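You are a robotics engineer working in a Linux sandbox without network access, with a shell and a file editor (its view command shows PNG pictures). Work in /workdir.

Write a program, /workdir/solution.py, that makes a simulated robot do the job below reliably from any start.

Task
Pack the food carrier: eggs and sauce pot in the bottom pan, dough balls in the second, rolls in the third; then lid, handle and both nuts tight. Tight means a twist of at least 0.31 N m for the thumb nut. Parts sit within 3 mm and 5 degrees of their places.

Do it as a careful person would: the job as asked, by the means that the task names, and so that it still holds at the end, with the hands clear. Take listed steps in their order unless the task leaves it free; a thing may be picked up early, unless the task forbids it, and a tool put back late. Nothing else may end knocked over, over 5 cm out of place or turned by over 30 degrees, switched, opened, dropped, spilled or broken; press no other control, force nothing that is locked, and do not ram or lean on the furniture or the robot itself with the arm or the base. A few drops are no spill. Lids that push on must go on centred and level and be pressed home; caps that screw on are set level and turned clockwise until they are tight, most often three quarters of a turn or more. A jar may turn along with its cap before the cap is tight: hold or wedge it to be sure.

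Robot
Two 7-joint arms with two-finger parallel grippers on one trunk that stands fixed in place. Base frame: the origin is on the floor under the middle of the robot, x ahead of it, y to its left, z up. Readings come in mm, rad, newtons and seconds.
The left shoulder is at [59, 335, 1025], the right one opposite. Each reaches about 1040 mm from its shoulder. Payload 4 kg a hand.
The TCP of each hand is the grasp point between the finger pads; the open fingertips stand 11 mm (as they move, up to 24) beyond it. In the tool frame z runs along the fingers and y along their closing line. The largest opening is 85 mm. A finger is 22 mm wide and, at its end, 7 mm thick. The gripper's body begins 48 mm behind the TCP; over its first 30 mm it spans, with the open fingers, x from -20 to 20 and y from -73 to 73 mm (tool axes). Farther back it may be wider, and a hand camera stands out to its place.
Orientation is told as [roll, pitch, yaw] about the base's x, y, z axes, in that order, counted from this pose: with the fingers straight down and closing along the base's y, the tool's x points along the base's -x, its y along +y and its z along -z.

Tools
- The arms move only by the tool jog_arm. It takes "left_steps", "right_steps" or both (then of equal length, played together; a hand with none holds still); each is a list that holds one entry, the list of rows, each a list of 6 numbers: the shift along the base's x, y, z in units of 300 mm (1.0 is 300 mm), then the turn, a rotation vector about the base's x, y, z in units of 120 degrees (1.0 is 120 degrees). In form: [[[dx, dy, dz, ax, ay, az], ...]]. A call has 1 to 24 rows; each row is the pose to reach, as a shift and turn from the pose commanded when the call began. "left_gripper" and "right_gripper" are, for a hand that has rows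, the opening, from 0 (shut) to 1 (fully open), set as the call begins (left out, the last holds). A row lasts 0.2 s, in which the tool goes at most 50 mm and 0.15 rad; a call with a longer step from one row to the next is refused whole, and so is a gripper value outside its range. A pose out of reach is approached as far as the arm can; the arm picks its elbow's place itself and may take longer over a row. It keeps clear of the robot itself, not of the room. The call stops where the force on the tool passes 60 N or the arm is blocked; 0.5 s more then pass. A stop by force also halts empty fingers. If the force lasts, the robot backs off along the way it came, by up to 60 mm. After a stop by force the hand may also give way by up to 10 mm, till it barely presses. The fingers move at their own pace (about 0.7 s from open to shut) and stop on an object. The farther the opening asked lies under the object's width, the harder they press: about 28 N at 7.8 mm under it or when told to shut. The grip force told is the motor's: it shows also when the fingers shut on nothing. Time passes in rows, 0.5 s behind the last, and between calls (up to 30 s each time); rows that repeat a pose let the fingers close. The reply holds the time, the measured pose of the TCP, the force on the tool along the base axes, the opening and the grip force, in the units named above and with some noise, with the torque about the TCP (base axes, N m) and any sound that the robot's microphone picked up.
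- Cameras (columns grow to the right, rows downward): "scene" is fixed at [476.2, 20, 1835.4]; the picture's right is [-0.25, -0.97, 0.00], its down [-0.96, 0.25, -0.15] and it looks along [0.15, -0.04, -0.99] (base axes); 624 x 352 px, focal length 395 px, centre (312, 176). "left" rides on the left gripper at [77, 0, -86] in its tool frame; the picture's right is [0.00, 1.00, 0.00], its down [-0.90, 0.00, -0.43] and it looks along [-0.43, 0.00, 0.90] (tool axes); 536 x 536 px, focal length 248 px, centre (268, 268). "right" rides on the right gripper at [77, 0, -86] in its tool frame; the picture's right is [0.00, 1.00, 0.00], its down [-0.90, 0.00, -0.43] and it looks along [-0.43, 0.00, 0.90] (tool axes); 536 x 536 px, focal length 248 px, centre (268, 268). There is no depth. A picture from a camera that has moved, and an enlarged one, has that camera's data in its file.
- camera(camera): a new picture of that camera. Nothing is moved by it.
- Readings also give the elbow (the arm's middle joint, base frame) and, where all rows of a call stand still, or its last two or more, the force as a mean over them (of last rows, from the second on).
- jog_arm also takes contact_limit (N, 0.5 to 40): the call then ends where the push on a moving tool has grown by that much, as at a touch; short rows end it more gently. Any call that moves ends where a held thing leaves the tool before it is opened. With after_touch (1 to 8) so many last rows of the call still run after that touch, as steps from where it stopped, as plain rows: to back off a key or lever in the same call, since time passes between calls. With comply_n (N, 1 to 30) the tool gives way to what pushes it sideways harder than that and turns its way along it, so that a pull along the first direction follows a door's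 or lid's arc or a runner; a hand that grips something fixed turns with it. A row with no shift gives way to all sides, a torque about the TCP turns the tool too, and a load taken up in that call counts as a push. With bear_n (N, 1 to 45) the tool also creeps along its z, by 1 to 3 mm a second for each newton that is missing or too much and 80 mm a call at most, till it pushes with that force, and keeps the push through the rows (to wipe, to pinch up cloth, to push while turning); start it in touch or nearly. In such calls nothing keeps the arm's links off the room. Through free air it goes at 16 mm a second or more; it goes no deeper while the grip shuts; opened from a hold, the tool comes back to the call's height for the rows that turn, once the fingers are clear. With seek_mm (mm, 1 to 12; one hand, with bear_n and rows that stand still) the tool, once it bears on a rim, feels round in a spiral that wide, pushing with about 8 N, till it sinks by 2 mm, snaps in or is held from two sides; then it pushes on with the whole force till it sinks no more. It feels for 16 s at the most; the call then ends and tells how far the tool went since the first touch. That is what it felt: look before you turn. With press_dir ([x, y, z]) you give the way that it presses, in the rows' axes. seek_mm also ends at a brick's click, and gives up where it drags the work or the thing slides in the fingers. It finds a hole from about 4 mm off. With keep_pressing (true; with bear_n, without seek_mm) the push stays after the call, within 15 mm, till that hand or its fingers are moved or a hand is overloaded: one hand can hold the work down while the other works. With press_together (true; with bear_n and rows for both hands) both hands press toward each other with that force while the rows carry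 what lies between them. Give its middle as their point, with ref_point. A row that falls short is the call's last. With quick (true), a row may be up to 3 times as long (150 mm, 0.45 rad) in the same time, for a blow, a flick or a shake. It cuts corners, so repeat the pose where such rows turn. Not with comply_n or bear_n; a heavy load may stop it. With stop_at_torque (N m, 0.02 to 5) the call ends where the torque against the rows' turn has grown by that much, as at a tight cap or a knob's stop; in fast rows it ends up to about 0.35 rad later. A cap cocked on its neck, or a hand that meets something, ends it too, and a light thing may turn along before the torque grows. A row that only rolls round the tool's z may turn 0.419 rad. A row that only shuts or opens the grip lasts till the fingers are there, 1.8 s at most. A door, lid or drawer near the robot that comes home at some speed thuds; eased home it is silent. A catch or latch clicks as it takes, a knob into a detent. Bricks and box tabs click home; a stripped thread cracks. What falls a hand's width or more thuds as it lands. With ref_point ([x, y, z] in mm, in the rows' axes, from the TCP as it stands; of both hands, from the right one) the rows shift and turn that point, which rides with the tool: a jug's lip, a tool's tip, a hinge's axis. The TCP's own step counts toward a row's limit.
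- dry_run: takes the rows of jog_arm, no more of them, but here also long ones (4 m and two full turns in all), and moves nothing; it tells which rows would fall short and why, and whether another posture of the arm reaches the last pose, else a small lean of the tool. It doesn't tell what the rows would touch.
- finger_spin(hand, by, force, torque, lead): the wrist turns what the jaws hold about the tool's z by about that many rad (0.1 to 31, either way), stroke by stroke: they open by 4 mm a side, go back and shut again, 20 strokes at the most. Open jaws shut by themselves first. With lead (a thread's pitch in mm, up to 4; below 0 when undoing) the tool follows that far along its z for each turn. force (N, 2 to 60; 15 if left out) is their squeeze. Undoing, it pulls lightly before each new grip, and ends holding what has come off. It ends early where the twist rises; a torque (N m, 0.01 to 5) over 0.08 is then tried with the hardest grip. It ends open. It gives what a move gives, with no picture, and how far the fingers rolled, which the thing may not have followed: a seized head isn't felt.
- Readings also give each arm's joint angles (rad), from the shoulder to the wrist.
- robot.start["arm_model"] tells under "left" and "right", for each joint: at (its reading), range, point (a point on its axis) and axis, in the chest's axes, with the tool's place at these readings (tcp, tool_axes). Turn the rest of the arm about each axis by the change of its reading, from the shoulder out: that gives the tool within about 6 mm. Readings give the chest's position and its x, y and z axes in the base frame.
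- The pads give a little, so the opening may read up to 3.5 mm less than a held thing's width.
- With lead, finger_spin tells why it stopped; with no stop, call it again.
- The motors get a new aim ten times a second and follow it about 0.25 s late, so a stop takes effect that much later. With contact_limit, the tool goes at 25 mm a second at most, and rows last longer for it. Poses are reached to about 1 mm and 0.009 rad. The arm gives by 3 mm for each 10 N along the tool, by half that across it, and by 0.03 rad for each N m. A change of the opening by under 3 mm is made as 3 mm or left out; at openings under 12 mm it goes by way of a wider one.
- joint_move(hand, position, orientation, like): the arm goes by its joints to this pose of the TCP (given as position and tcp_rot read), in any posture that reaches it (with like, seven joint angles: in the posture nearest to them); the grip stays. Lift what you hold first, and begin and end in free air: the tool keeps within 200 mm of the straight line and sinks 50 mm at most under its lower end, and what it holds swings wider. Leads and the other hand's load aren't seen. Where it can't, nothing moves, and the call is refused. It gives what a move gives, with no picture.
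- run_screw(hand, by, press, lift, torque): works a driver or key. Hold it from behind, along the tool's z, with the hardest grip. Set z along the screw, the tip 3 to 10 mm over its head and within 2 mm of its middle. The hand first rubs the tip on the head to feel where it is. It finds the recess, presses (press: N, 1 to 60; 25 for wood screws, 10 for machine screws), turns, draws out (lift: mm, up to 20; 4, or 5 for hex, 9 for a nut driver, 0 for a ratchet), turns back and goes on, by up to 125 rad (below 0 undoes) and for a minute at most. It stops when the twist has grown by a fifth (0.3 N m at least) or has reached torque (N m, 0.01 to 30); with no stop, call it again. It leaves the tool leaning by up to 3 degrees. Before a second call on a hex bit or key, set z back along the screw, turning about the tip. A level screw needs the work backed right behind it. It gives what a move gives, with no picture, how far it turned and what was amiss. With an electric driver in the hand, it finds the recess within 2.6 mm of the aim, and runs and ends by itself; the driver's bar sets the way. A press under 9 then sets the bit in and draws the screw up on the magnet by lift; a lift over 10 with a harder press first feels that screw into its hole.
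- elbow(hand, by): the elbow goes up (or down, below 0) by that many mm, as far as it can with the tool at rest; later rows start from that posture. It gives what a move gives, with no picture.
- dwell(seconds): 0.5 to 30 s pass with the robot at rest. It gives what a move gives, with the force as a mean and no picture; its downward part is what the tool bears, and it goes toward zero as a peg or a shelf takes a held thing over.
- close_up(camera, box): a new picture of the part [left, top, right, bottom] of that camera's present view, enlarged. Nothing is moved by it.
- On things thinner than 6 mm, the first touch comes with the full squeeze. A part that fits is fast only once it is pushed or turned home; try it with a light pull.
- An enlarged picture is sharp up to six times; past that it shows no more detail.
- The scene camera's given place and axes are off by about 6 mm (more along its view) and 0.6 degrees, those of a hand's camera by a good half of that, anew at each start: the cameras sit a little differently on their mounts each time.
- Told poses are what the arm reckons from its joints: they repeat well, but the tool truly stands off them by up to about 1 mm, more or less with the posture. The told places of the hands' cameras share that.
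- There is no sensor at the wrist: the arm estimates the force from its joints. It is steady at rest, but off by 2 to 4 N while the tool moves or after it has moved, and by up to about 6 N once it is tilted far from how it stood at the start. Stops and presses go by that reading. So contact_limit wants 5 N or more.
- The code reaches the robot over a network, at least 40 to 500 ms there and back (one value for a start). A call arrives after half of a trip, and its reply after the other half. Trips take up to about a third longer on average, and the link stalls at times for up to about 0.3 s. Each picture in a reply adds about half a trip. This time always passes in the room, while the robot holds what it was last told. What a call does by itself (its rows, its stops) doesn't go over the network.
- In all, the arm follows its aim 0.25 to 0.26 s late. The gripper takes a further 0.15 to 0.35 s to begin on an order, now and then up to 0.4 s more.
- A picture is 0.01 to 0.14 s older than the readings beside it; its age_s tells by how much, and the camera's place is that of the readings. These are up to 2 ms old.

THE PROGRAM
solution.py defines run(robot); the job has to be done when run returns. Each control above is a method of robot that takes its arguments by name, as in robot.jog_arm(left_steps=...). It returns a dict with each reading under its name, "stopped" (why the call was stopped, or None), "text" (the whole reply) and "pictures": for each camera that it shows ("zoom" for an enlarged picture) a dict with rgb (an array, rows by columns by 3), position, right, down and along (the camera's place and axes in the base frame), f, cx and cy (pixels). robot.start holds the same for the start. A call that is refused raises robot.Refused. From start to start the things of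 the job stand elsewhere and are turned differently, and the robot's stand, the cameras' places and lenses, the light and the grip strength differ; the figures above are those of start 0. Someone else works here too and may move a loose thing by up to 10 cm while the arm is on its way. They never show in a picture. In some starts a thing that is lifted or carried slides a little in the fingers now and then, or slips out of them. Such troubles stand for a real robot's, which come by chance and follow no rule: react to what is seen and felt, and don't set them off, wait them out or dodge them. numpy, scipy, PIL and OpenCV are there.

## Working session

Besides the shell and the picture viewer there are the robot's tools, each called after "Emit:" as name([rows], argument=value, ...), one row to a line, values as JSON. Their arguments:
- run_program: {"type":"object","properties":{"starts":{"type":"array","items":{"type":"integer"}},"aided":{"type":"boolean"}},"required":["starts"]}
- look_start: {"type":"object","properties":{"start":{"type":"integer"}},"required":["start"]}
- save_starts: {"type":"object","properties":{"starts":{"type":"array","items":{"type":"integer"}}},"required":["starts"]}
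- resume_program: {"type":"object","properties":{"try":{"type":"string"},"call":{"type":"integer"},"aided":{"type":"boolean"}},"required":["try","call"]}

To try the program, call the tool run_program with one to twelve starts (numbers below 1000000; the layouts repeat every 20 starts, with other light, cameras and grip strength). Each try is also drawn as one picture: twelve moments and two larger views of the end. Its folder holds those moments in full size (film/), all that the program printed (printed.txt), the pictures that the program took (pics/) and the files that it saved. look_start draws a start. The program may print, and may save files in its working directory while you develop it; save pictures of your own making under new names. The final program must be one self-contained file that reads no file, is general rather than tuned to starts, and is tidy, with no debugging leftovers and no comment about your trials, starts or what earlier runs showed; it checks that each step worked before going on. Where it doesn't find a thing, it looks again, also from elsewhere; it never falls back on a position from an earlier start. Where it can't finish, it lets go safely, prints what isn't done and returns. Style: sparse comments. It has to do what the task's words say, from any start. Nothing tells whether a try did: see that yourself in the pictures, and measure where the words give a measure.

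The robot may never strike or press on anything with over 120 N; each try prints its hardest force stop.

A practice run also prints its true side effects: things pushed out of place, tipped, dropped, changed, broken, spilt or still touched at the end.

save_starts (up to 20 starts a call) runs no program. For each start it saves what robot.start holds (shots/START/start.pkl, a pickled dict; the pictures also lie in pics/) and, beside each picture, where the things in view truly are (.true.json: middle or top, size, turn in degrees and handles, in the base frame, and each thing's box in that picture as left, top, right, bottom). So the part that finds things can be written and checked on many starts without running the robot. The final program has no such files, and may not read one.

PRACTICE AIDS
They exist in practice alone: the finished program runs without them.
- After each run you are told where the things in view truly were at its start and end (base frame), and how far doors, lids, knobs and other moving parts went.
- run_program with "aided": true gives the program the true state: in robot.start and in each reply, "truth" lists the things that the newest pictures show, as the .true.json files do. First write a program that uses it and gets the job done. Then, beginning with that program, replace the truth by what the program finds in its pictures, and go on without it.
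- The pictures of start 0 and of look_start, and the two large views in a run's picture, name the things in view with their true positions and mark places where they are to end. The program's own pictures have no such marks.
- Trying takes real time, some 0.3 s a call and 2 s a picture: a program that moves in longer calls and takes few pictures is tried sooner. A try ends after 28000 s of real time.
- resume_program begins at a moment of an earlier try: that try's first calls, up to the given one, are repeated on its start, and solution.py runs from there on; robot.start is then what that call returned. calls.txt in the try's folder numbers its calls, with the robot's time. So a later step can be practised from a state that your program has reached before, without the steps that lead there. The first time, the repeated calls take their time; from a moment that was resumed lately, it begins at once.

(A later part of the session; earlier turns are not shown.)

```bash
cd /workdir; cat dev/src/p5_hand.py
```

```text
# ---------------------------------------------------------------- the hands

WRIST = 309.5
SPAN = 724.0
ARM_POSTURE = [-0.2, 0.8, -0.6, 1.3, 0.5, 1.2, -0.4]
LOOKING_DOWN = 25.5


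class Hand:
    def __init__(self, robot, side):
        self.robot, self.side = robot, side
        start = robot.start
        self.shoulder = np.add(start['chest position'], start['arm_model'][side]['point'][1])
        self.station = pose((540, 0.8 * self.shoulder[1], 1010), aim(180, LOOKING_DOWN))
        self.mount = camera_mount(start['pictures'][side])
        self.load, self.grip, self.asked = None, None, 85.0
        self.offsets, self.tint = [], np.zeros(2)
        self.read(start)
        self.tool_pose(start['pictures'][side])

    def read(self, reply):
        get = lambda name: reply[f'{self.side}_{name}']
        self.pose = pose(get('position'), Rotation.from_euler('xyz', get('tcp_rot')).as_matrix() @ DOWN)
        self.gap, self.squeeze = get('finger_gap'), get('grip_force')
        self.force, self.moment = np.array(get('ft_force'), float), np.array(get('moment'), float)
        return reply['stopped']

    @property
    def place(self):
        return self.pose[:3, 3]

    @property
    def held(self):
        """The pose of the load."""
        return self.pose @ inv(self.grip)

    def tool_pose(self, picture):
        """The tool's pose at a picture, less the steady offset of the camera's told place."""
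        T = pose(picture['position'], np.array([picture[k] for k in ('right', 'down', 'along')]).T) @ inv(CAMERA)
        self.offsets.append(T[:3, 3] - self.place)
        return shifted(T, -np.median(self.offsets, 0))

    def look(self, at=None, zoom=1):
        if at is None:
            picture = self.robot.camera(camera=self.side)['pictures'][self.side]
        else:
            local = carried(inv(self.pose @ self.mount), [at])[0]
            half = MIDDLE / zoom
            u, v = np.clip(MIDDLE + FOCAL * local[:2] / local[2], half, 2 * MIDDLE - half)
            box = [float(x) for x in (u - half, v - half, u + half, v + half)]
            picture = self.robot.close_up(camera=self.side, box=box)['pictures']['zoom']
        return View(picture, self.tool_pose(picture), self.mount, self.gap, self.tint)

    def see_load(self):
        """Measures how the load sits in the fingers."""
        kind, held = self.load.kind, self.held
        if kind == 'nut':
            seen = fit_nut(self.look(held[:3, 3] + NUT_HEIGHT * UP, 3), held, (3, 3, 1, 2, 2, 10))
            seen = seen @ upright((0, 0, 0), heading((inv(seen) @ held)[:, 0]))
        elif kind == 'lid':
            seen = fit_held([self.look()], kind, held, self.pose)
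        else:
            holes = carried(held, [(x, 0, HOLE_TOP[kind]) for x in (-ROD, ROD)])
            far = holes[carried(inv(self.pose), holes)[:, 0].argmax()]
            seen = fit_held([self.look(far, 3), self.look()], kind, held, self.pose)
        self.grip = inv(seen) @ self.pose

    def reaches(self, T, spare=0.0):
        wrist = T[..., :3, 3] - WRIST * T[..., :3, 2]
        return (norm(wrist - self.shoulder, axis=-1) < SPAN - spare) & (T[..., 1, 1] < 0.1)

    def bearing(self, place):
        """The heading from a place to this arm's shoulder."""
        return heading(self.shoulder - place) % 360

    def points(self, gap=None):
        """Points on the hand and what it holds, in the tool frame."""
        points = hand_points(self.gap if gap is None else gap)
        return np.vstack([points, carried(inv(self.grip), self.load.hull())]) if self.load else points

    def unfold(self):
        """Turns the hand round, so that its camera faces the work."""
        T = pose(self.station[:3, 3], aim(180, 5))
        self.read(self.robot.joint_move(hand=self.side, position=T[:3, 3].tolist(), like=ARM_POSTURE,
                                        orientation=Rotation.from_matrix(T[:3, :3] @ DOWN).as_euler('xyz').tolist()))

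    def jog(self, rows, gap=None, **options):
        scale = np.repeat([300, np.radians(120)], 3)
        options[f'{self.side}_steps'] = [(np.array(rows) / scale).tolist()]
        if gap is not None:
            self.asked = gap
            options[f'{self.side}_gripper'] = float(np.clip(gap / 85, 0, 1))
        return self.read(self.robot.jog_arm(**options))

    def set_gap(self, gap):
        self.jog([np.zeros(6)], gap)

    def holds(self):
        if self.asked > 20:
            return self.gap > self.asked + 0.7 or self.squeeze > 1.2
        return self.gap > 2

    def follow(self, path, gap=None, step=45.0, rest=0, **options):
        """Moves through the poses. Returns False where a touch ended the move."""
        for _ in range(12):
            todo = divided([self.pose] + list(path), step)
            rows = [difference(self.pose, T) for T in (todo + todo[-1:] * rest)[:24]]
            stop = self.jog(rows, gap, **options)
            gap = None
            if self.load and not self.holds():
                raise Trouble(f'the {self.load.kind} slipped out')
            if stop and 'held thing' not in stop:
                return False
            if not stop and len(todo) <= 24:
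                return True
            nearest = np.argmin([norm(difference(self.pose, T) * [1, 1, 1, 100, 100, 100]) for T in todo])
            path = todo[min(nearest + 1, len(todo) - 1):]
        return False

    def move(self, *path, **options):
        if not self.follow(path, **options):
            raise Trouble(f'the {self.side} hand met something')

    def settle(self, T, within=0.3):
        """Comes down to a pose from just above, so that the joints' friction acts as on the way on."""
        for _ in range(4):
            self.move(shifted(T, 6 * UP), T, step=3.5, rest=1)
            d = difference(self.pose, T)
            if norm(d[:2]) < within and norm(d[3:]) < within / 60:
                break

    def lower(self, by, limit=6.0, step=5.0):
        """Goes straight down. Returns False where it touched something first."""
        return self.follow([shifted(self.pose, -by * UP)], step=step, contact_limit=limit)

    def rise(self, by, step=20.0):
        self.move(shifted(self.pose, by * UP), step=step)

    def back_off(self, by):
        self.move(self.pose @ pose(-by * UP), step=15)

    def swing(self, axis, angle, sink=0.0):
        """Turns the hand about an upright axis."""
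        count = int(np.ceil(abs(angle) / 7.6))
        start = shifted(self.pose, -axis)
        shares = np.minimum(np.arange(1, count + 2) / count, 1)
        if self.jog([difference(start, upright(-sink * k * UP, angle * k) @ start) for k in shares]):
            raise Trouble(f'the {self.side} hand was stopped in its turn')

    def twist(self, readings=10):
        """The mean torque on the hand about the upright (N m)."""
        moments = []
        for _ in range(readings):
            self.read(self.robot.dwell(seconds=0.5))
            moments.append(self.moment[2])
        return np.mean(moments)
```

```bash
cd /workdir; sed -n 1,420p dev/src/p6_job.py
```

```text
# ---------------------------------------------------------------- grips

KIT = {'carrier': 1, 'pan': 2, 'lid': 1, 'handle': 1, 'nut': 2, 'egg': 2, 'pot': 1, 'ball': 3, 'roll': 2}
MENU = [('pot', 'egg', 'egg'), ('ball', 'ball', 'ball'), ('roll', 'roll')]

# Openings to reach round a thing, to hold it and to let it go.
GAPS = {'egg': (62, 36, 47), 'pot': (62, 36, 47), 'ball': (64, 36, 46), 'roll': (85, 59.5, 72),
        'pan': (24, 0, 24), 'lid': (45, 0, 45), 'handle': (30, 0, 30), 'nut': (44, 0, 38)}
# Turns that leave a thing the same to the fingers.
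SYMMETRY = {'egg': 180, 'pot': 15, 'ball': 15, 'roll': 180, 'pan': 180, 'lid': 15, 'handle': 180, 'nut': 30}
# The hand's heading to the food's length, width, height of the pinch, its place on the pads, drop.
PINCH = {'egg': (0, 42, 21, (3, 6), 4), 'pot': (0, 42, 29, (3, 7), 1),
         'ball': (0, 40, 19, (3, 6), 8), 'roll': (90, 62, 17, (1, 6), 10)}
STROKE = 75.0
SPOTS = np.array([(x, y, 0) for x, y in product(range(-45, 46, 3), repeat=2) if np.hypot(x, y) < 47])
NEAR_MISSES = [(0, 0), *1.4 * way(np.array([0, 180, 60, 240, 120, 300]))[:, :2]]


def girth(kind):
    return np.vstack([ring(1, 20, 24), 20 * UP]) * [*FOOD[kind][:2], 1]


def food_grip(kind, pitch):
    """A grip is the tool's pose in the frame of the thing."""
    yaw, width, height, (aside, deep), _ = PINCH[kind]
    axes = aim(yaw, pitch)
    return pose(height * UP + axes @ [aside, 0, deep - fingertip(width)], axes)


def pan_grip(angle, yaw, pitch):
    return pose(69 * way(angle) + 4 * way(yaw) + (PAN_HEIGHT + 4) * UP, aim(yaw, pitch))


def lid_grip(yaw, pitch):
    return pose(22 * UP, aim(yaw, pitch)) @ pose(-15 * UP)


def handle_grip(yaw, pitch, roll):
    return pose(63 * UP, aim(yaw, pitch, roll)) @ pose(-12 * UP)


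def nut_grip(yaw):
    return pose(7.5 * UP - 3 * way(yaw), aim(yaw, 30)) @ pose(-fingertip(29) * UP)


# ---------------------------------------------------------------- the job

class Job:
    def __init__(self, robot):
        self.hands = [Hand(robot, side) for side in ('left', 'right')]
        self.things = []
        self.todo = ['eggs and sauce pot', 'second pan', 'dough balls', 'third pan', 'rolls', 'lid', 'handle', 'nuts']

    # ------------------------------------------------------------ what is where

    def all(self, kind, packed=None):
        return [t for t in self.things if t.kind == kind and packed in (None, t.packed)]

    @property
    def carrier(self):
        return self.all('carrier')[0]

    @property
    def tier(self):
        return len(self.all('pan', packed=True))

    @property
    def stage(self):
        return sum(len(self.all(kind, packed=True)) for kind in ('pan', 'lid', 'handle'))

    @property
    def level(self):
        return self.carrier.place[2]

    def on_carrier(self, x=0.0, y=0.0, z=0.0, yaw=0.0):
        return self.carrier.pose @ upright((x, y, z), yaw)

    def carrier_is_at(self, T):
        """Takes a new pose of the carrier, and with it of all that is packed."""
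        change = T @ inv(self.carrier.pose)
        for thing in self.things:
            thing.pose = change @ thing.pose if thing.packed else at_height(thing.pose, T[2, 3])

    def see_carrier(self, view):
        self.carrier_is_at(find_carrier(view, self.carrier, self.stage))

    def note(self, *views):
        """Brings the loose things up to date with pictures."""
        for thing in self.things:
            plain = [v for v in views if not (thing.packed or thing.lost) and in_plain_view(v, thing, self.things)]
            if plain:
                T = refit(thing, min(plain, key=lambda v: norm(v.place - thing.place)))
                thing.pose, thing.lost = (thing.pose, True) if T is None else (T, False)
        for new in find_things(views, self.missing(), self.level, [t for t in self.things if not t.lost]):
            lost = [t for t in self.all(new.kind) if t.lost]
            if lost:
                thing = min(lost, key=lambda t: norm(t.place - new.place))
                thing.pose, thing.lost = new.pose, False
            elif new.kind in self.missing():
                self.things.append(new)

    def missing(self):
        return [kind for kind in KIT if sum(not t.lost for t in self.all(kind)) < KIT[kind]]

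    def note_carrier(self, views):
        """Finds the carrier for the first time, and by it the board's height and colour."""
        T = spot_carrier(views, 0, range(660, 780, 15))
        if T is not None:
            self.things.append(Thing('carrier', T))
            self.carrier.packed = True
            for hand, view in zip(self.hands, views):
                hand.tint = view.tint = board_tint(view, self.carrier)

    def survey(self):
        """Looks over the table, from further places while a part is missing."""
        for x, y in ((0, 0), (40, -130), (90, 60), (-70, 0), (20, 130)):
            for hand in self.hands:
                self.travel(hand, shifted(hand.station, (x, y * np.sign(hand.shoulder[1]), 0)), 85)
            views = [hand.look() for hand in self.hands]
            if not self.things:
                self.note_carrier(views)
            if self.things:
                self.note(*views)
            if not self.missing():
                break
        if not self.things:
            raise Trouble('the carrier is not to be seen')

    def nearest_hand(self, place):
        return min(self.hands, key=lambda hand: norm(hand.shoulder - place))

    # ------------------------------------------------------------ getting about

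    def room(self, hand, poses, gap=None, but=None):
        """How far the hand and its load stay from everything else at these poses."""
        others = [t for t in self.things if t is not hand.load and t is not but]
        return clearance(carried(np.asarray(poses), hand.points(gap)), others)

    def travel(self, hand, goal, gap=None):
        """Goes up, across and down by the shortest clear way."""
        widest = max(hand.gap, gap or 0)
        front = np.zeros(3)
        if self.all('carrier'):
            front = self.carrier.pose[:3, 1] * -150 * np.sign(self.carrier.pose[0, 1])
        routes = []
        for z in np.arange(min(hand.place[2], goal[2, 3]), 1110, 25):
            a, b = (at_height(T, max(z, T[2, 3])) for T in (hand.pose, goal))
            for via in ([], [shifted(a, front)], [shifted(b, front)], [shifted(a, front), shifted(b, front)]):
                route = [hand.pose, a, *via, b, goal]
                routes.append((sum(norm(p[:3, 3] - q[:3, 3]) for p, q in zip(route, route[1:])), route))
        best, chosen = min(1.0, self.room(hand, [hand.pose], widest)[0] - 0.5), None
        for _, route in sorted(routes, key=lambda r: r[0]):
            poses = np.array(route[1:2] + divided(route[1:-1], 12))
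            if hand.reaches(poses[norm(poses[:, :3, 3] - hand.place, axis=1) > 20], -6).all():
                room = self.room(hand, poses, widest).min()
                if room > best:
                    best, chosen = room, route
                if room > 12:
                    break
        if chosen is None:
            raise Trouble(f'no clear way for the {hand.side} hand')
        hand.move(*chosen[1:], gap=gap, step=30 if hand.load else 45, rest=1)

    def view_from_above(self, hand, place, height, back=30):
        """Brings the camera about that high over a place."""
        options = []
        for up, more, turn in product((0, 30, 60, 100, 150), range(0, 200, 20), (0, -20, 20)):
            yaw = np.clip(hand.bearing(place), 130, 230) + turn
            camera = place + (height + up) * UP + (back + more) * way(yaw)
            axes = aim(yaw, LOOKING_DOWN)
            options.append((up + more + abs(turn), pose(camera - axes @ CAMERA[:3, 3], axes)))
        for _, T in sorted(options, key=lambda o: o[0]):
            if hand.reaches(T, 3) and self.room(hand, [T])[0] > 13:
                return self.travel(hand, T)
        raise Trouble('no place to look from')

    def make_way(self, hand):
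        for other in self.hands:
            if other is not hand and norm(other.place - other.station[:3, 3]) > 10:
                self.travel(other, other.station)

    # ------------------------------------------------------------ picking up

    def choose_grip(self, hand, thing, plans):
        """The first plan (goal, grip) that also suits the thing where it lies."""
        gap = GAPS[thing.kind][0]
        options = []
        for rank, (goal, grip) in enumerate(plans):
            poses = np.array([thing.pose @ upright((0, 0, 0), turn) @ grip
                              for turn in range(0, 360, SYMMETRY[thing.kind])])
            poses = poses[hand.reaches(poses) & hand.reaches(shifted(poses, 60 * UP))]
            if len(poses):
                off = abs(wrap(heading(poses[:, :3, 1].T) - 90 - hand.bearing(thing.place)))
                room = self.room(hand, poses, gap, but=thing)
                options += zip(np.minimum(room, 7) - 0.01 * off - 0.15 * rank, room, poses, repeat(goal), repeat(grip))
        options = [o for o in options if o[1] > 0]
        if not options:
            raise Trouble(f'no way to take the {thing.kind}')
        return max(options, key=lambda o: o[0])[2:]

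    def pick(self, hand, thing, plans):
        """Takes the thing, looking at it again on the way down. Returns the goal that goes with the grip."""
        wide, shut, _ = GAPS[thing.kind]
        for _ in range(6):
            if thing.lost:
                self.view_from_above(hand, thing.place, 330)
                self.note(hand.look())
            if thing.lost:
                raise Trouble(f'the {thing.kind} is gone')
            T = self.choose_grip(hand, thing, plans)[0]
            lowest = carried(T, hand_points(wide))[:, 2].min()
            self.travel(hand, shifted(T, max(self.level + 85 - lowest, 45) * UP), wide)
            was = thing.place
            self.note(hand.look())
            if thing.lost or norm(thing.place - was) > 12:
                continue
            T, goal, grip = self.choose_grip(hand, thing, plans)
            self.travel(hand, shifted(T, (thing.place[2] + thing.height + 8 - lowest) * UP))
            again = refit(thing, hand.look())
            if again is None:
                thing.lost = True
                continue
            T = again @ inv(thing.pose) @ T
            thing.pose = again
            hand.move(at_height(T, hand.place[2]))
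            if hand.lower(hand.place[2] - T[2, 3], limit=5):
                hand.set_gap(shut)
                if hand.holds():
                    hand.load, hand.grip = thing, grip
                    hand.rise(30, step=10)
                    return goal
                hand.set_gap(wide)
            hand.rise(60)
        raise Trouble(f'could not take the {thing.kind}')

    def let_go(self, hand, packed=True):
        thing, hand.load = hand.load, None
        thing.pose, thing.packed = hand.held, packed
        hand.set_gap(GAPS[thing.kind][2])
        return thing

    def next_loose(self, kind):
        if not any(not t.lost for t in self.all(kind, packed=False)):
            self.survey()
        loose = [t for t in self.all(kind, packed=False) if not t.lost]
        if not loose:
            raise Trouble(f'no {kind} to be seen')
        return min(loose, key=lambda t: norm(t.place - self.carrier.place))

    # ------------------------------------------------------------ food

    def look_into_pan(self, hand):
        """Finds the carrier again, and the food in its top pan."""
        floor = floor_height(self.tier)
        self.view_from_above(hand, self.on_carrier(z=floor)[:3, 3], 230)
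        view = hand.look()
        self.see_carrier(view)
        view = hand.look(self.on_carrier(z=floor + 30)[:3, 3], 2)
        found = find_packed_food(view, self.on_carrier(z=floor), MENU[self.tier])
        for kind in set(MENU[self.tier]):
            here = [f for f in found if f.kind == kind]
            for thing in sorted(self.all(kind), key=lambda t: (not t.packed, not t.lost)):
                if here:
                    thing.pose, thing.packed, thing.lost = here.pop().pose, True, False
                elif thing.packed:
                    thing.packed, thing.lost = False, True

    def room_in_pan(self, points, but=None):
        """How far each set of points stays from the top pan's wall and from what is packed."""
        floor = self.on_carrier(z=floor_height(self.tier))[:3, 3]
        packed = [t for t in self.things if t.packed and t is not but and t.place[2] + t.height > floor[2] + 10]
        to_wall = np.where(points[..., 2] < self.level + rim_height(self.tier),
                           68 - norm((points - floor)[..., :2], axis=-1), 99)
        return np.minimum(to_wall.min(-1), clearance(points, packed))

    def packed_food(self):
        return [t for t in self.things if t.packed and t.kind in MENU[self.tier]]

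    def food_plans(self, hand, kind):
        """Places in the top pan with room for the food and the fingers, the best first."""
        turn, *_, drop = PINCH[kind]
        count = len(self.packed_food())
        middle = self.on_carrier(z=floor_height(self.tier))[:3, 3]
        above = (self.level + rim_height(self.tier) + 8 - middle[2] - drop) * UP
        bearing = hand.bearing(middle)
        wish = way(bearing + (0, -107, 93)[count] * np.sign(bearing - 180))
        enough = 3 if count < len(MENU[self.tier]) - 1 else 20
        points = hand_points(GAPS[kind][2])
        points = points[points[:, 2] > -180]
        plans = []
        for yaw in bearing + np.arange(-50, 51, 10):
            goals = shifted(np.tile(upright(middle + drop * UP, yaw - turn), (len(SPOTS), 1, 1)), SPOTS)
            for_food = self.room_in_pan(carried(goals, girth(kind) - drop * UP))
            for pitch in (18, 22, 26, 30):
                grip = food_grip(kind, pitch)
                ok = (for_food > -2) & hand.reaches(shifted(goals @ grip, above))
                if ok.any():
                    room = np.minimum(self.room_in_pan(carried(goals[ok] @ grip, points)), for_food[ok] + 1)
                    score = np.minimum(room, enough) + 0.1 * SPOTS[ok] @ wish - 0.01 * pitch - 99 * (room < -1)
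                    plans.append((score.max(), goals[ok][score.argmax()], grip))
        plans = sorted([p for p in plans if p[0] > -50], key=lambda p: -p[0])
        return [p[1:] for p in plans if p[0] > plans[0][0] - 2.5][:10]

    def pushes(self, hand, food):
        """Ways to push food aside with the shut fingers: the room won, where they begin and end."""
        points = hand_points(0)
        points = points[points[:, 2] > -100]
        spots = (SPOTS + self.on_carrier(z=floor_height(self.tier) + 20)[:3, 3])[:, None]
        room = self.room_in_pan(spots, but=food)
        for angle in range(0, 360, 15):
            steps = np.arange(0, 80, 2.0)[:, None] * way(angle)
            free = self.room_in_pan(carried(food.pose, girth(food.kind)) + steps[:, None], but=food)
            far = steps[max(np.argmax(free < min(free[0], 2) - 0.5) - 1, 0)]
            won = np.minimum(room, food.distance(spots - far)[:, 0]).max()
            for turn in (0, -30, 30) if norm(far) > 6 else ():
                T = pose(food.place + 9 * UP, aim(hand.bearing(food.place) + turn, 24)) @ pose(-fingertip(0) * UP)
                touch = steps[np.argmax(food.distance(carried(T, points) - steps[:, None]).min(1) > 0)]
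                path = np.array([shifted(T, s - touch) for s in line(-3 * way(angle), far, 8)])
                if (self.room_in_pan(carried(path, points), but=food).min() > 1
                        and hand.reaches(shifted(path, 55 * UP)).all()):
                    yield won - 0.02 * abs(turn), path[0], path[-1]

    def make_room(self, hand):
        options = [push for food in self.packed_food() for push in self.pushes(hand, food)]
        if not options:
            raise Trouble('no room in the pan')
        _, start, end = max(options, key=lambda o: o[0])
        self.travel(hand, shifted(start, 55 * UP), 0)
        if hand.lower(55, limit=5):
            hand.follow([end], step=3, contact_limit=5)
        hand.rise(start[2, 3] + 55 - hand.place[2], step=10)
        hand.set_gap(60)
        self.look_into_pan(hand)

    def pack(self, kind, count):
        if any(t.lost for t in self.all(kind)):
            self.look_into_pan(self.nearest_hand(self.carrier.place))
        if len(self.all(kind, packed=True)) >= count:
            return
        food = self.next_loose(kind)
        hand = self.nearest_hand(food.place)
        self.make_way(hand)
        for _ in range(3):
            plans = self.food_plans(hand, kind)
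            if plans:
                break
            self.make_room(hand)
        else:
            raise Trouble(f'no room for the {kind}')
        goal = inv(self.carrier.pose) @ self.pick(hand, food, plans)
        above = at_height(goal, rim_height(self.tier) + 14)
        self.travel(hand, self.carrier.pose @ above @ hand.grip)
        self.see_carrier(hand.look())
        hand.move(self.carrier.pose @ above @ hand.grip, rest=1)
        hand.lower(above[2, 3] - goal[2, 3], limit=5)
        if hand.held[2, 3] > self.level + goal[2, 3] + 8:
            raise Trouble(f'the {kind} did not go into the pan')
        self.let_go(hand)
        hand.rise(above[2, 3] - goal[2, 3], step=10)
        self.look_into_pan(hand)
        if len(self.all(kind, packed=True)) < count:
            raise Trouble(f'the {kind} is not in the pan')

    # ------------------------------------------------------------ pans, lid and handle

    def measure_carrier(self, hand):
        self.make_way(hand)
        self.view_from_above(hand, self.on_carrier(z=ROD_TIP)[:3, 3], 140, back=20)
        self.see_carrier(hand.look())
        views = [hand.look(self.on_carrier(x, 0, ROD_TIP)[:3, 3], 4) for x in (-ROD, ROD)]
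        self.carrier_is_at(find_rods(views, self.carrier))

    def usable(self, hand, seat, grips, kind, hover):
        """The plans whose grips the arm reaches from the hover down to the seat."""
        goal, above = self.on_carrier(z=seat), self.on_carrier(z=hover)
        points = hand_points(GAPS[kind][2])
        return [(goal, g) for g in grips if hand.reaches(goal @ g) and hand.reaches(above @ g)
                and clearance(carried(goal @ g, points), [self.carrier]) > 5]

    def line_up(self, hand, target):
        """Brings the load to a pose, measuring how it sits in the fingers."""
        for _ in range(3):
            hand.see_load()
            hand.settle(target @ hand.grip)
            before = hand.grip
            hand.see_load()
            d = difference(hand.pose @ inv(before), hand.held)
            if norm(d[:2]) < 0.5 and norm(d[3:]) < 0.01:
                break

    def sink_to(self, hand, seat, step):
        """Lowers the load till it bears. Returns whether it then sits on its seat."""
        hand.lower(hand.held[2, 3] - self.level - seat + 4, limit=8, step=step)
        hand.see_load()
        off = difference(self.on_carrier(z=seat), hand.held)
        return off[2] < 2.5 and norm(off[3:5]) < np.radians(3)

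    def thread_on(self, hand, seat):
        """Slides the load down both rods to its seat."""
        kind = hand.load.kind
        hover = ROD_TIP - HOLE_TOP[kind] + 13
        self.travel(hand, self.on_carrier(z=hover + 8) @ hand.grip)
        for x, y, turn in ((0, 0, 0), (0, 0, 0.8), (0, 0, -0.8), (0, 1.4, 0), (0, -1.4, 0), (1.4, 0, 0), (-1.4, 0, 0)):
            self.line_up(hand, self.on_carrier(x, y, hover, turn))
            before = hand.grip
            if hand.lower(20, limit=5, step=2):
                hand.see_load()
                if norm(difference(before, hand.grip)[3:]) < 0.03 and self.sink_to(hand, seat, 6):
                    return
            hand.move(self.on_carrier(x, y, hover + 4, turn) @ hand.grip, step=8)
        raise Trouble(f'the {kind} does not go down the rods')

    def leave_seated(self, hand, seat):
        thing = self.let_go(hand)
        thing.pose = self.on_carrier(z=seat)
        hand.rise(35, step=10)

    def check_seat(self, kind, seat):
        hand = min(self.hands, key=lambda hand: norm(hand.place - self.carrier.place))
        self.view_from_above(hand, self.on_carrier(z=seat + self.all(kind)[0].height)[:3, 3], 170)
```

```bash
cd /workdir; sed -n 420,640p dev/src/p6_job.py; cat dev/src/d_log.py
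```

```text
        self.view_from_above(hand, self.on_carrier(z=seat + self.all(kind)[0].height)[:3, 3], 170)
        view = hand.look()
        self.see_carrier(view)
        if not is_seated(view, kind, self.on_carrier(z=seat)):
            raise Trouble(f'the {kind} is not seen on its seat')

    def stack_pan(self, tier):
        seat = rim_height(tier) - PAN_HEIGHT
        if self.tier < tier:
            pan = self.next_loose('pan')
            hand = self.nearest_hand(pan.place)
            self.measure_carrier(hand)
            bearing = hand.bearing(self.carrier.place) - self.carrier.yaw
            grips = [pan_grip(bearing + side * off, bearing + side * (off - 90), pitch)
                     for pitch, off, side in product((26, 32), (47, 57, 37, 27, 67), (1, -1))]
            self.pick(hand, pan, self.usable(hand, seat, grips, 'pan', ROD_TIP - EAR_TOP + 20))
            self.thread_on(hand, seat)
            self.leave_seated(hand, seat)
        self.check_seat('pan', seat)

    def put_lid(self):
        if self.all('lid', packed=True):
            return self.check_seat('lid', LID_SEAT)
        lid = self.next_loose('lid')
        hand = self.nearest_hand(lid.place)
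        self.measure_carrier(hand)
        bearing = hand.bearing(self.carrier.place) - self.carrier.yaw
        grips = [lid_grip(bearing + turn, pitch) for pitch, turn in product((28, 33), (0, -15, 15))]
        self.pick(hand, lid, self.usable(hand, LID_SEAT, grips, 'lid', LID_SEAT + 30))
        self.travel(hand, self.on_carrier(z=LID_SEAT + 25) @ hand.grip)
        for x, y in NEAR_MISSES:
            self.line_up(hand, self.on_carrier(x, y, LID_SEAT + 11))
            if self.sink_to(hand, LID_SEAT, 2):
                self.leave_seated(hand, LID_SEAT)
                return self.check_seat('lid', LID_SEAT)
            hand.rise(12, step=6)
        raise Trouble('the lid does not go into the pan')

    def put_handle(self):
        if not self.all('handle', packed=True):
            handle = self.next_loose('handle')
            hand = self.nearest_hand(handle.place)
            self.measure_carrier(hand)
            grips = [handle_grip(yaw, pitch, roll) for pitch, roll, yaw in product((6, 12), (-25, 25), (0, 180))]
            self.pick(hand, handle, self.usable(hand, HANDLE_SEAT, grips, 'handle', ROD_TIP - BAR_TOP + 20))
            self.thread_on(hand, HANDLE_SEAT)
            self.leave_seated(hand, HANDLE_SEAT)
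        self.check_seat('handle', HANDLE_SEAT)

    # ------------------------------------------------------------ nuts

    def rod_of(self, hand):
        return ROD * np.sign(self.carrier.pose[1, 0] * hand.shoulder[1])

    def nut_of(self, hand):
        rod = self.on_carrier(self.rod_of(hand))[:3, 3]
        return next((t for t in self.all('nut', packed=True) if norm((t.place - rod)[:2]) < 30), None)

    def start_nut(self, hand):
        """Fetches a nut and sets it on this hand's rod."""
        if self.nut_of(hand):
            return
        self.measure_carrier(hand)
        tip = self.on_carrier(self.rod_of(hand), 0, ROD_TIP)[:3, 3]
        nut = min([self.next_loose('nut')] + [t for t in self.all('nut', packed=False) if not t.lost],
                  key=lambda t: norm(t.place - hand.shoulder))
        yaw = hand.bearing(tip)
        self.pick(hand, nut, [(upright(tip, yaw), nut_grip(0))])
        self.travel(hand, upright(tip + 20 * UP, yaw) @ hand.grip)
        for x, y in NEAR_MISSES:
            self.line_up(hand, upright(tip + (x, y, 5), yaw))
            hand.lower(5 + NUT_HEIGHT + 3, limit=5, step=2)
            if hand.held[2, 3] < tip[2] - 10:
                self.let_go(hand)
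                return hand.back_off(50)
            hand.rise(8, step=4)
        raise Trouble('the nut does not go on its rod')

    def nut_hold(self, hand, nut, lead):
        """The grip on two flats of the nut whose heading is nearest to lead past the shoulder's."""
        yaw = hand.bearing(nut.place) + lead
        return upright(nut.place, yaw + wrap(nut.yaw - yaw, 30)) @ nut_grip(0)

    def see_nut(self, hand):
        """Measures this hand's nut. Returns how far its flats have turned, within 15 degrees."""
        nut = self.nut_of(hand)
        seen = fit_nut(hand.look(nut.place + NUT_HEIGHT * UP, 3), nut.pose, (3, 3, 1, 0, 0, 10))
        turned = wrap(heading(seen[:3, 0]) - nut.yaw, 30)
        nut.pose = upright((*seen[:2, 3], nut.place[2]), nut.yaw + turned)
        return turned

    def reach_for_nut(self, hand, lead):
        nut = self.nut_of(hand)
        self.travel(hand, self.nut_hold(hand, nut, lead) @ pose(-45 * UP), GAPS['nut'][2])
        self.see_nut(hand)
        T = self.nut_hold(hand, nut, lead)
        hand.move(T @ pose(-40 * UP))
        if not hand.follow([T], step=5, contact_limit=6):
            raise Trouble('the fingers landed on the nut')
        self.take_nut(hand, lead)

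    def take_nut(self, hand, lead):
        nut = self.nut_of(hand)
        hand.set_gap(GAPS['nut'][2])
        T = self.nut_hold(hand, nut, lead)
        turn = wrap(heading(T[:3, 1]) - heading(hand.pose[:3, 1]))
        start = shifted(hand.pose, -nut.place)
        hand.move(*[upright(nut.place, turn * k / 10) @ start for k in range(1, 10) if abs(turn) > 8], T, rest=1)
        hand.set_gap(0)
        if not 25 < hand.gap < 33:
            raise Trouble('the fingers missed the nut')

    def stroke(self, hand):
        """Turns the nut on, and ends holding it from this hand's side. Returns whether the nut stayed put."""
        nut = self.nut_of(hand)
        if hand.side == 'left':
            self.take_nut(hand, STROKE / 2)
        sink = np.clip(nut.place[2] - self.level - NUT_SEAT, 0, PITCH * STROKE / 360)
        hand.swing(nut.place, -STROKE, sink)
        stuck = abs(self.see_nut(hand)) < 4
        nut.pose = shifted(nut.pose, -sink * (not stuck) * UP)
        if hand.side == 'right':
            self.take_nut(hand, STROKE / 2)
        return stuck

    def twist_borne(self, hand, lead):
        """The twist that the nut bears without turning (N m)."""
        self.take_nut(hand, lead)
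        before, twists = hand.twist(), []
        for _ in range(3):
            hand.swing(self.nut_of(hand).place, -5)
            twists.append(hand.twist() - before)
        print('twists', hand.side, np.round(twists, 2).tolist())
        return max(twists) if abs(self.see_nut(hand)) < 4 else 0

    def tighten(self):
        """The hands turn their nuts in turn, so that one of them always holds the carrier still."""
        leads = dict(zip(self.hands, (-STROKE / 2, STROKE / 2)))
        for hand in self.hands:
            self.reach_for_nut(hand, leads[hand])
        stuck = dict.fromkeys(self.hands, 0)
        for hand in self.hands * 40:
            if stuck[hand] < 2:
                stuck[hand] = stuck[hand] + 1 if self.stroke(hand) else 0
        twists = [self.twist_borne(hand, leads[hand] + 10 * (hand.side == 'left')) for hand in self.hands]
        for hand in self.hands:
            hand.set_gap(GAPS['nut'][2])
        for hand in self.hands:
            hand.back_off(50)
        if min(stuck.values()) < 2:
            raise Trouble('a nut does not come tight')
        if max(self.nut_of(hand).place[2] for hand in self.hands) > self.level + NUT_SEAT + 2.5:
            raise Trouble('a nut binds above its seat')

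    # ------------------------------------------------------------ the whole

    def put_down(self, hand):
        """Sets the load back where it was taken."""
        self.travel(hand, shifted(hand.load.pose @ hand.grip, 40 * UP))
        hand.lower(42, limit=5)
        self.let_go(hand, packed=False)
        hand.rise(60)

    def free_hands(self):
        for hand in self.hands:
            hand.set_gap(hand.asked)
            if hand.load and hand.holds():
                self.put_down(hand)
            elif hand.load:
                hand.load.lost, hand.load = True, None
            elif hand.asked < 20:
                hand.set_gap(hand.gap + 10)

    def attempt(self, step, *args):
        for tries_left in range(3, -1, -1):
            try:
                return step(*args)
            except Trouble as trouble:
                if not tries_left:
                    raise
                print(f'{self.todo[0]}: {trouble}; trying again')
            self.free_hands()
            self.survey()

    def work(self):
        for hand in self.hands:
            hand.unfold()
        self.survey()
        self.attempt(self.measure_carrier, self.nearest_hand(self.next_loose('pot').place))
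        for tier, foods in enumerate(MENU):
            if tier:
                self.attempt(self.stack_pan, tier)
                self.todo.pop(0)
            for i, kind in enumerate(foods):
                self.attempt(self.pack, kind, foods[:i + 1].count(kind))
            self.todo.pop(0)
        for step in (self.put_lid, self.put_handle):
            self.attempt(step)
            self.todo.pop(0)
        for hand in self.hands:
            self.attempt(self.start_nut, hand)
        self.attempt(self.tighten)
        self.todo.pop(0)

    def withdraw(self):
        self.free_hands()
        for hand in self.hands:
            self.travel(hand, hand.station, 85)


def run(robot):
    job = Job(robot)
    for part in (job.work, job.withdraw):
        try:
            part()
        except (Trouble, robot.Refused) as trouble:
            print(f'Stopped: {trouble}')
    print('Not done: ' + ', '.join(job.todo) if job.todo else 'The carrier is packed.')


# ---------------------------------------------------------------- development log
import pickle, sys, time, traceback
np.set_printoptions(suppress=True, linewidth=220, precision=1)
LOG, TRACE = [], open('trace.txt', 'w')
STATE = dict(calls=0, truth=None, reply=None, job=None)


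def trace(*a):
    print(*a, file=TRACE, flush=True)


def callers():
    f, out = sys._getframe(2), []
    while f and f.f_code.co_name not in ('run', 'work', '_run'):
        if f.f_code.co_name not in ('attempt', '<listcomp>', '<genexpr>', 'jog', 'follow', 'move', 'call', '_look'):
            out.append(f.f_code.co_name)
        f = f.f_back
    return '/'.join(out[::-1])


class Spy:
    def __init__(self, robot):
        self._r, self.start, self.Refused = robot, robot.start, robot.Refused
        self.seen = {}

    def __getattr__(self, name):
        def call(**kw):
            r = getattr(self._r, name)(**kw)
            STATE['calls'] += 1
            STATE['reply'] = r
            side = kw.get('hand') or kw.get('camera') or ('left' if 'left_steps' in kw else 'right')
            extra = [l for l in r['text'].split('\n') if any(w in l for w in ('reach', 'sound', 'heard', 'thud', 'click', 'crack'))]
            if name in ('camera', 'close_up'):
                T = r.get('truth')
                STATE['truth'] = (T if isinstance(T, list) else T['things']) if T is not None else None
                trace(STATE['calls'], r.get('time_s'), name, side, callers())
            else:
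                trace(STATE['calls'], r['time_s'], name[:3], side[0], callers(), len(kw.get(side + '_steps', [[]])[0]), 'p', r[side + '_position'],
                      np.degrees(r[side + '_tcp_rot']), 'F', r[side + '_ft_force'], 'M', r[side + '_moment'], 'gap', r[side + '_finger_gap'], r[side + '_grip_force'],
                      'q', np.round(r[side + '_joint angles'], 1).tolist(), 'STOP ' + r['stopped'][:90] if r['stopped'] else '', extra or '')
            return r
        return call


_plain_look = Hand.look


def _look(self, at=None, zoom=1):
    view = _plain_look(self, at, zoom)
    view.truth, view.n = STATE['truth'], STATE['calls']
    job = STATE['job']
    LOG.append(dict(n=STATE['calls'], tag=callers(), side=self.side, zoom=at is not None, pose=view.pose, mount=self.mount, f=view.f, middle=view.middle,
                    gap=self.gap, truth=view.truth, load=self.load and self.load.kind, grip=self.grip, tool=self.pose,
                    things=[(t.kind, t.pose.copy(), t.packed, t.lost) for t in job.things]))
    if len(LOG) % 20 == 0:
        pickle.dump(LOG, open('log.pkl', 'wb'))
    return view


Hand.look = _look
_plain_init = Job.__init__


def _init(self, robot):
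    STATE['job'] = self
    _plain_init(self, robot)


Job.__init__ = _init
_plain_trouble = Trouble.__init__


def _trouble(self, text):
    trace('TROUBLE', text)
    _plain_trouble(self, f'{text} [call {STATE["calls"]}]')


Trouble.__init__ = _trouble
_run = run


def run(robot):
    try:
        _run(Spy(robot))
    except Exception:
        print(traceback.format_exc()[-900:])
    print('calls', STATE['calls'], 'time', STATE['reply'].get('time_s'), 'cpu', round(time.process_time()))
    pickle.dump(LOG, open('log.pkl', 'wb'))
```

```bash
cd /workdir; cat dev/src/p1_geometry.py dev/src/p2_parts.py; cat dev/x_soft.py; cat dev/tr.py; cat dev/res.py
```

```text
"""Packs a three-tier food carrier with two arms. Lengths in mm, angles in degrees."""
from functools import partial
from itertools import product, repeat

import cv2
import numpy as np
from scipy.optimize import least_squares
from scipy.spatial.transform import Rotation

# ---------------------------------------------------------------- geometry

UP = np.array([0.0, 0.0, 1.0])
DOWN = np.diag([-1.0, 1.0, -1.0])
norm = np.linalg.norm
inv = np.linalg.inv


class Trouble(Exception):
    """A step did not work out."""


def rot(axis, angle):
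    return Rotation.from_euler(axis, angle, degrees=True).as_matrix()


def way(angle):
    a = np.radians(angle)
    return np.stack([np.cos(a), np.sin(a), 0 * a], -1)


def heading(v):
    return np.degrees(np.arctan2(v[1], v[0]))


def wrap(angle, period=360):
    return (angle + period / 2) % period - period / 2


def pose(place=(0, 0, 0), axes=np.eye(3)):
    T = np.eye(4)
    T[:3, :3], T[:3, 3] = axes, place
    return T


def upright(place, yaw):
    return pose(place, rot('z', yaw))


def aim(yaw, pitch, roll=0):
    """Tool axes of a hand that leans by pitch toward yaw."""
    return rot('z', yaw) @ rot('x', roll) @ rot('y', pitch) @ DOWN


def shifted(T, by):
    T = np.array(T, float)
    T[..., :3, 3] += by
    return T


def at_height(T, z):
    return shifted(T, (z - T[2, 3]) * UP)


def carried(T, points):
    return np.asarray(points, float) @ np.swapaxes(T[..., :3, :3], -1, -2) + T[..., None, :3, 3]


def between(A, B, share):
    turn = Rotation.from_matrix(B[:3, :3] @ A[:3, :3].T).as_rotvec()
    return pose(A[:3, 3] + share * (B[:3, 3] - A[:3, 3]),
                Rotation.from_rotvec(share * turn).as_matrix() @ A[:3, :3])


def difference(A, B):
    """Shift and rotation vector (rad) that take pose A to pose B."""
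    return np.r_[B[:3, 3] - A[:3, 3], Rotation.from_matrix(B[:3, :3] @ A[:3, :3].T).as_rotvec()]


def divided(poses, step):
    """The poses after the first, with steps short enough for a row."""
    out = []
    for A, B in zip(poses, poses[1:]):
        d = difference(A, B)
        count = int(max(1, np.ceil(norm(d[:3]) / step), np.ceil(norm(d[3:]) / 0.14)))
        out += [between(A, B, (i + 1) / count) for i in range(count)]
    return out


def ring(radius, z, count=48, centre=(0, 0)):
    return way(np.arange(count) * 360 / count) * radius + [centre[0], centre[1], z]


def line(a, b, step):
    a, b = np.asarray(a, float), np.asarray(b, float)
    return np.linspace(a, b, int(norm(b - a) / step) + 2)


# ---------------------------------------------------------------- the parts
# A part's frame has its origin under its middle and x along its ears, bar or length.

ROD = 83.0
ROD_TIP = 221.5
FLOOR = 12.0
RIM = 70.1
BOTTOM_RIM = 65.5
PAN_HEIGHT = 58.0
NEST = 4.8
EAR_TOP = 40.0
LID_RIM = 71.3
LID_LIP = 6.0
LID_TOP = 8.5
BAR_TOP = 26.0
TUBE = 61.5
NUT_HEIGHT = 16.0
PITCH = 1.25
HOLE_TOP = {'pan': EAR_TOP, 'handle': BAR_TOP}


def rim_height(tier):
    return BOTTOM_RIM + tier * (PAN_HEIGHT - NEST)


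def floor_height(tier):
    return rim_height(tier) - PAN_HEIGHT + 4 if tier else FLOOR


LID_SEAT = rim_height(2) - LID_LIP
HANDLE_SEAT = LID_SEAT + LID_TOP
NUT_SEAT = HANDLE_SEAT + BAR_TOP

# Half length, half width and height.
FOOD = {'egg': (27.5, 21, 42), 'pot': (21, 21, 39), 'ball': (22, 22, 40), 'roll': (35.5, 27, 40)}

# Rounded prisms: middle along x, half length of the spine, radius, top, rounding of the top.
SOLIDS = {
    'egg': [(0, 6.5, 21, 42, 20)],
    'pot': [(0, 0, 21, 39, 0)],
    'ball': [(0, 0, 22, 40, 19)],
    'roll': [(0, 8.5, 27, 40, 15)],
    'nut': [(0, 0, 15, 16, 0)],
    'lid': [(0, 0, 71, 9, 0), (0, 0, 12, 28, 0)],
    'handle': [(0, 85, 17, 26, 0), (0, 42, 7, 70, 0)],
    'pan': [(-ROD, 0, 13.5, 40, 0), (ROD, 0, 13.5, 40, 0)],
    'carrier': [(0, 26, 72, 6, 0), (-ROD, 0, 4, ROD_TIP, 0), (ROD, 0, 4, ROD_TIP, 0)],
}
WALLS = {'pan': PAN_HEIGHT, 'carrier': BOTTOM_RIM}


class Thing:
    def __init__(self, kind, T):
        self.kind, self.pose = kind, T
        self.packed = self.lost = False

    @property
    def place(self):
        return self.pose[:3, 3]

    @property
    def yaw(self):
        return heading(self.pose[:3, 0])

    @property
    def height(self):
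        return max([s[3] for s in SOLIDS[self.kind]] + [WALLS.get(self.kind, 0)])

    def distance(self, points):
        """Signed distance of points from the thing and from all that lies under it."""
        local = (points - self.place) @ rot('z', self.yaw)
        x, y, z = local[..., 0], local[..., 1], local[..., 2]
        parts = [(np.hypot(np.maximum(abs(x - mid) - half, 0), y) - radius, z - top, rounding)
                 for mid, half, radius, top, rounding in SOLIDS[self.kind]]
        if self.kind in WALLS:
            parts.append((abs(np.hypot(x, y) - 69.5) - 1.5, z - WALLS[self.kind], 0))
        return np.min([np.hypot(np.maximum(a + r, 0), np.maximum(b + r, 0))
                       + np.minimum(np.maximum(a, b) + r, 0) - r for a, b, r in parts], 0)

    def hull(self):
        """Points round the thing, in its own frame."""
        points = [ring(70, z, 36) for z in (0, PAN_HEIGHT) if self.kind in WALLS]
        for mid, half, radius, top, _ in SOLIDS[self.kind]:
            points += [ring(radius, z, 16, (mid + x, 0)) for z in (0, top) for x in (-half, 0, half)]
        return np.vstack(points)


def clearance(points, things):
    """Least distance from the things, for each set of points."""
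    least = np.full(points.shape[:-2], 60.0)
    low, high = points.reshape(-1, 3).min(0), points.reshape(-1, 3).max(0)
    for thing in things:
        if norm((thing.place - np.clip(thing.place, low, high))[:2]) < 160:
            least = np.minimum(least, thing.distance(points).min(-1))
    return least


# ---------------------------------------------------------------- the gripper

def fingertip(gap):
    """How far the fingertips stand beyond the TCP."""
    return np.sqrt(57.5 ** 2 - (gap / 2 - 5.7) ** 2) - 32.8


def finger_slabs(gap):
    """One side of the gripper as slabs: half thickness in x, outline in y and z."""
    h, t = gap / 2, fingertip(gap)
    return [(11, [(h, t - 48), (h, t), (h + 7.5, t), (h + 13.3, t - 13), (h + 13.3, t - 39)]),
            (11, [(h + 13.3, t - 39), (h + 31, t - 48), (h + 31, t - 60), (62 + gap / 7, -88), (0, -95), (0, -48)]),
            (19, [(h, t - 48), (h + 14, t - 48), (30, -90), (5, -90)])]


def hand_points(gap):
    points = np.vstack([line((x, *a), (x, *b), step)
                        for (half, outline), step in zip(finger_slabs(gap), (7, 7, 20)) for x in (-half, half)
                        for a, b in zip(outline[:4], outline[1:5])])
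    points = np.unique(points.round(3), axis=0)
    body = [ring(48, z, 18) for z in (-110, -150, -190, -230)]
    camera = [(x, y, z) for x in (60, 94) for y in (-17, 0, 17) for z in (-76, -100)]
    bar = [(77, y, z) for y in range(-48, 49, 16) for z in (-148, -178)]
    return np.vstack([points, points * [1, -1, 1], *body, camera, bar])




def soft_test(robot):
    job = Job(robot)
    for hand in job.hands:
        hand.unfold()
    job.survey()
    hand = job.hands[1]
    def grip(pitch, height, deep, width, aside=3):
        axes = aim(0, pitch)
        return pose(height * UP + axes @ [aside, 0, deep - fingertip(width)], axes)
    def cycle(thing, name, pitch=25, height=17.5, deep=6, ask=35, wide=58, turn=0, speed=2, width=41):
        hand.look(thing.place, 4)
        t = min([t for t in truths(type('V', (), dict(truth=STATE['truth']))) if t.kind == thing.kind], key=lambda t: norm(t.place - thing.place))
        thing.pose = at_height(t.pose, 728)
        yaw = 180 + wrap(thing.yaw, 90) + turn
        T = upright(thing.place, yaw) @ grip(pitch, height, deep, width)
        hand.move(at_height(T, hand.place[2]), gap=wide)
        hand.move(T, step=12, rest=1)
        out = []
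        def rec(stop):
            out.append('%.1f/%.1f%s' % (hand.gap, hand.squeeze, '!' if stop else ''))
        rec(hand.jog([np.r_[0, 0, speed * k, 0, 0, 0] for k in range(1, 7)], ask))
        for k in range(2):
            rec(hand.jog([np.zeros(6)]))
        hand.look(thing.place, 4)
        t = min([t for t in truths(type('V', (), dict(truth=STATE['truth']))) if t.kind == thing.kind], key=lambda t: norm(t.place - thing.place))
        up = t.place[2] - 728
        out.append('lag %.1f' % (hand.place[2] - T[2, 3] - up))
        hand.follow([shifted(hand.pose, -max(up - 3, 0) * UP)], step=8)
        hand.set_gap(wide)
        hand.follow([shifted(T, 38 * UP)], step=20)
        trace('RES', name, STATE['calls'], *out)
    for k, thing in enumerate(job.all('ball') + job.all('roll')):
        job.travel(hand, upright(thing.place + 45 * UP, 180) @ grip(25, 19, 6, 41), 60)
        for rep in range(5 if k < 3 else 4):
            if k < 3:
                cycle(thing, 'b35')
                cycle(thing, 'b35fast', speed=3.5, height=16.5)
            else:
                cycle(thing, 'r60', ask=60, wide=85, width=62, height=15)
                cycle(thing, 'r58', ask=58, wide=85, width=62, height=14, speed=3.5)
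    job.travel(hand, hand.station)


_run = soft_test
import sys,pickle,re,numpy as np
# tr.py run from to [kinds]: trace with truth
d=sys.argv[1]; a,b=int(sys.argv[2]),int(sys.argv[3]); kinds=sys.argv[4].split(',') if len(sys.argv)>4 else []
L={e['n']:e for e in pickle.load(open(f'/workdir/runs/{d}/log.pkl','rb'))}
for l in open(f'/workdir/runs/{d}/trace.txt'):
    m=re.match(r'(\d+) ',l)
    if not m:
        if a<=n<=b: print(l.rstrip())
        continue
    n=int(m.group(1))
    if a<=n<=b:
        l=re.sub(r' q \[.*?\]','',l.rstrip()); l=re.sub(r' M \[.*?\]','',l) if 'M' not in kinds else l
        l=re.sub(r'\s+',' ',l).replace('stopped in row','row').replace('; the commanded pose is now the measured one','').replace(', ',' ')
        if n in L and L[n]['truth']:
            S={(t['name'][-4:],*map(int,t['centre']),int(t['yaw']),t['tilt']) for t in L[n]['truth'] if any(k in t['name'] for k in kinds)}
            l+=' '+' '.join('%s(%d %d %d y%d t%d)'%s for s in sorted(S))
        print(l[:260])
import re,collections,sys,glob
D=collections.defaultdict(lambda:collections.defaultdict(list))
for d in sorted(glob.glob(f'/workdir/runs/{sys.argv[1]}_start*')):
    for l in open(d+'/trace.txt'):
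        if l.startswith('RES'):
            w=l.split(); m=[(float(a),float(b),c) for a,b,c in re.findall(r'([\d.]+)/([\d.]+)(!?)',l)]
            bad=any(c or b>7.5 for a,b,c in m) or max(a for a,b,c in m)-min(a for a,b,c in m)>1.3
            D[w[1]][d.split('start')[-1]].append('X' if bad else '%.1f'%m[-1][1])
for k,v in D.items(): print('%-8s'%k,' | '.join(s+': '+' '.join('%3s'%y for y in x) for s,x in v.items()))
```

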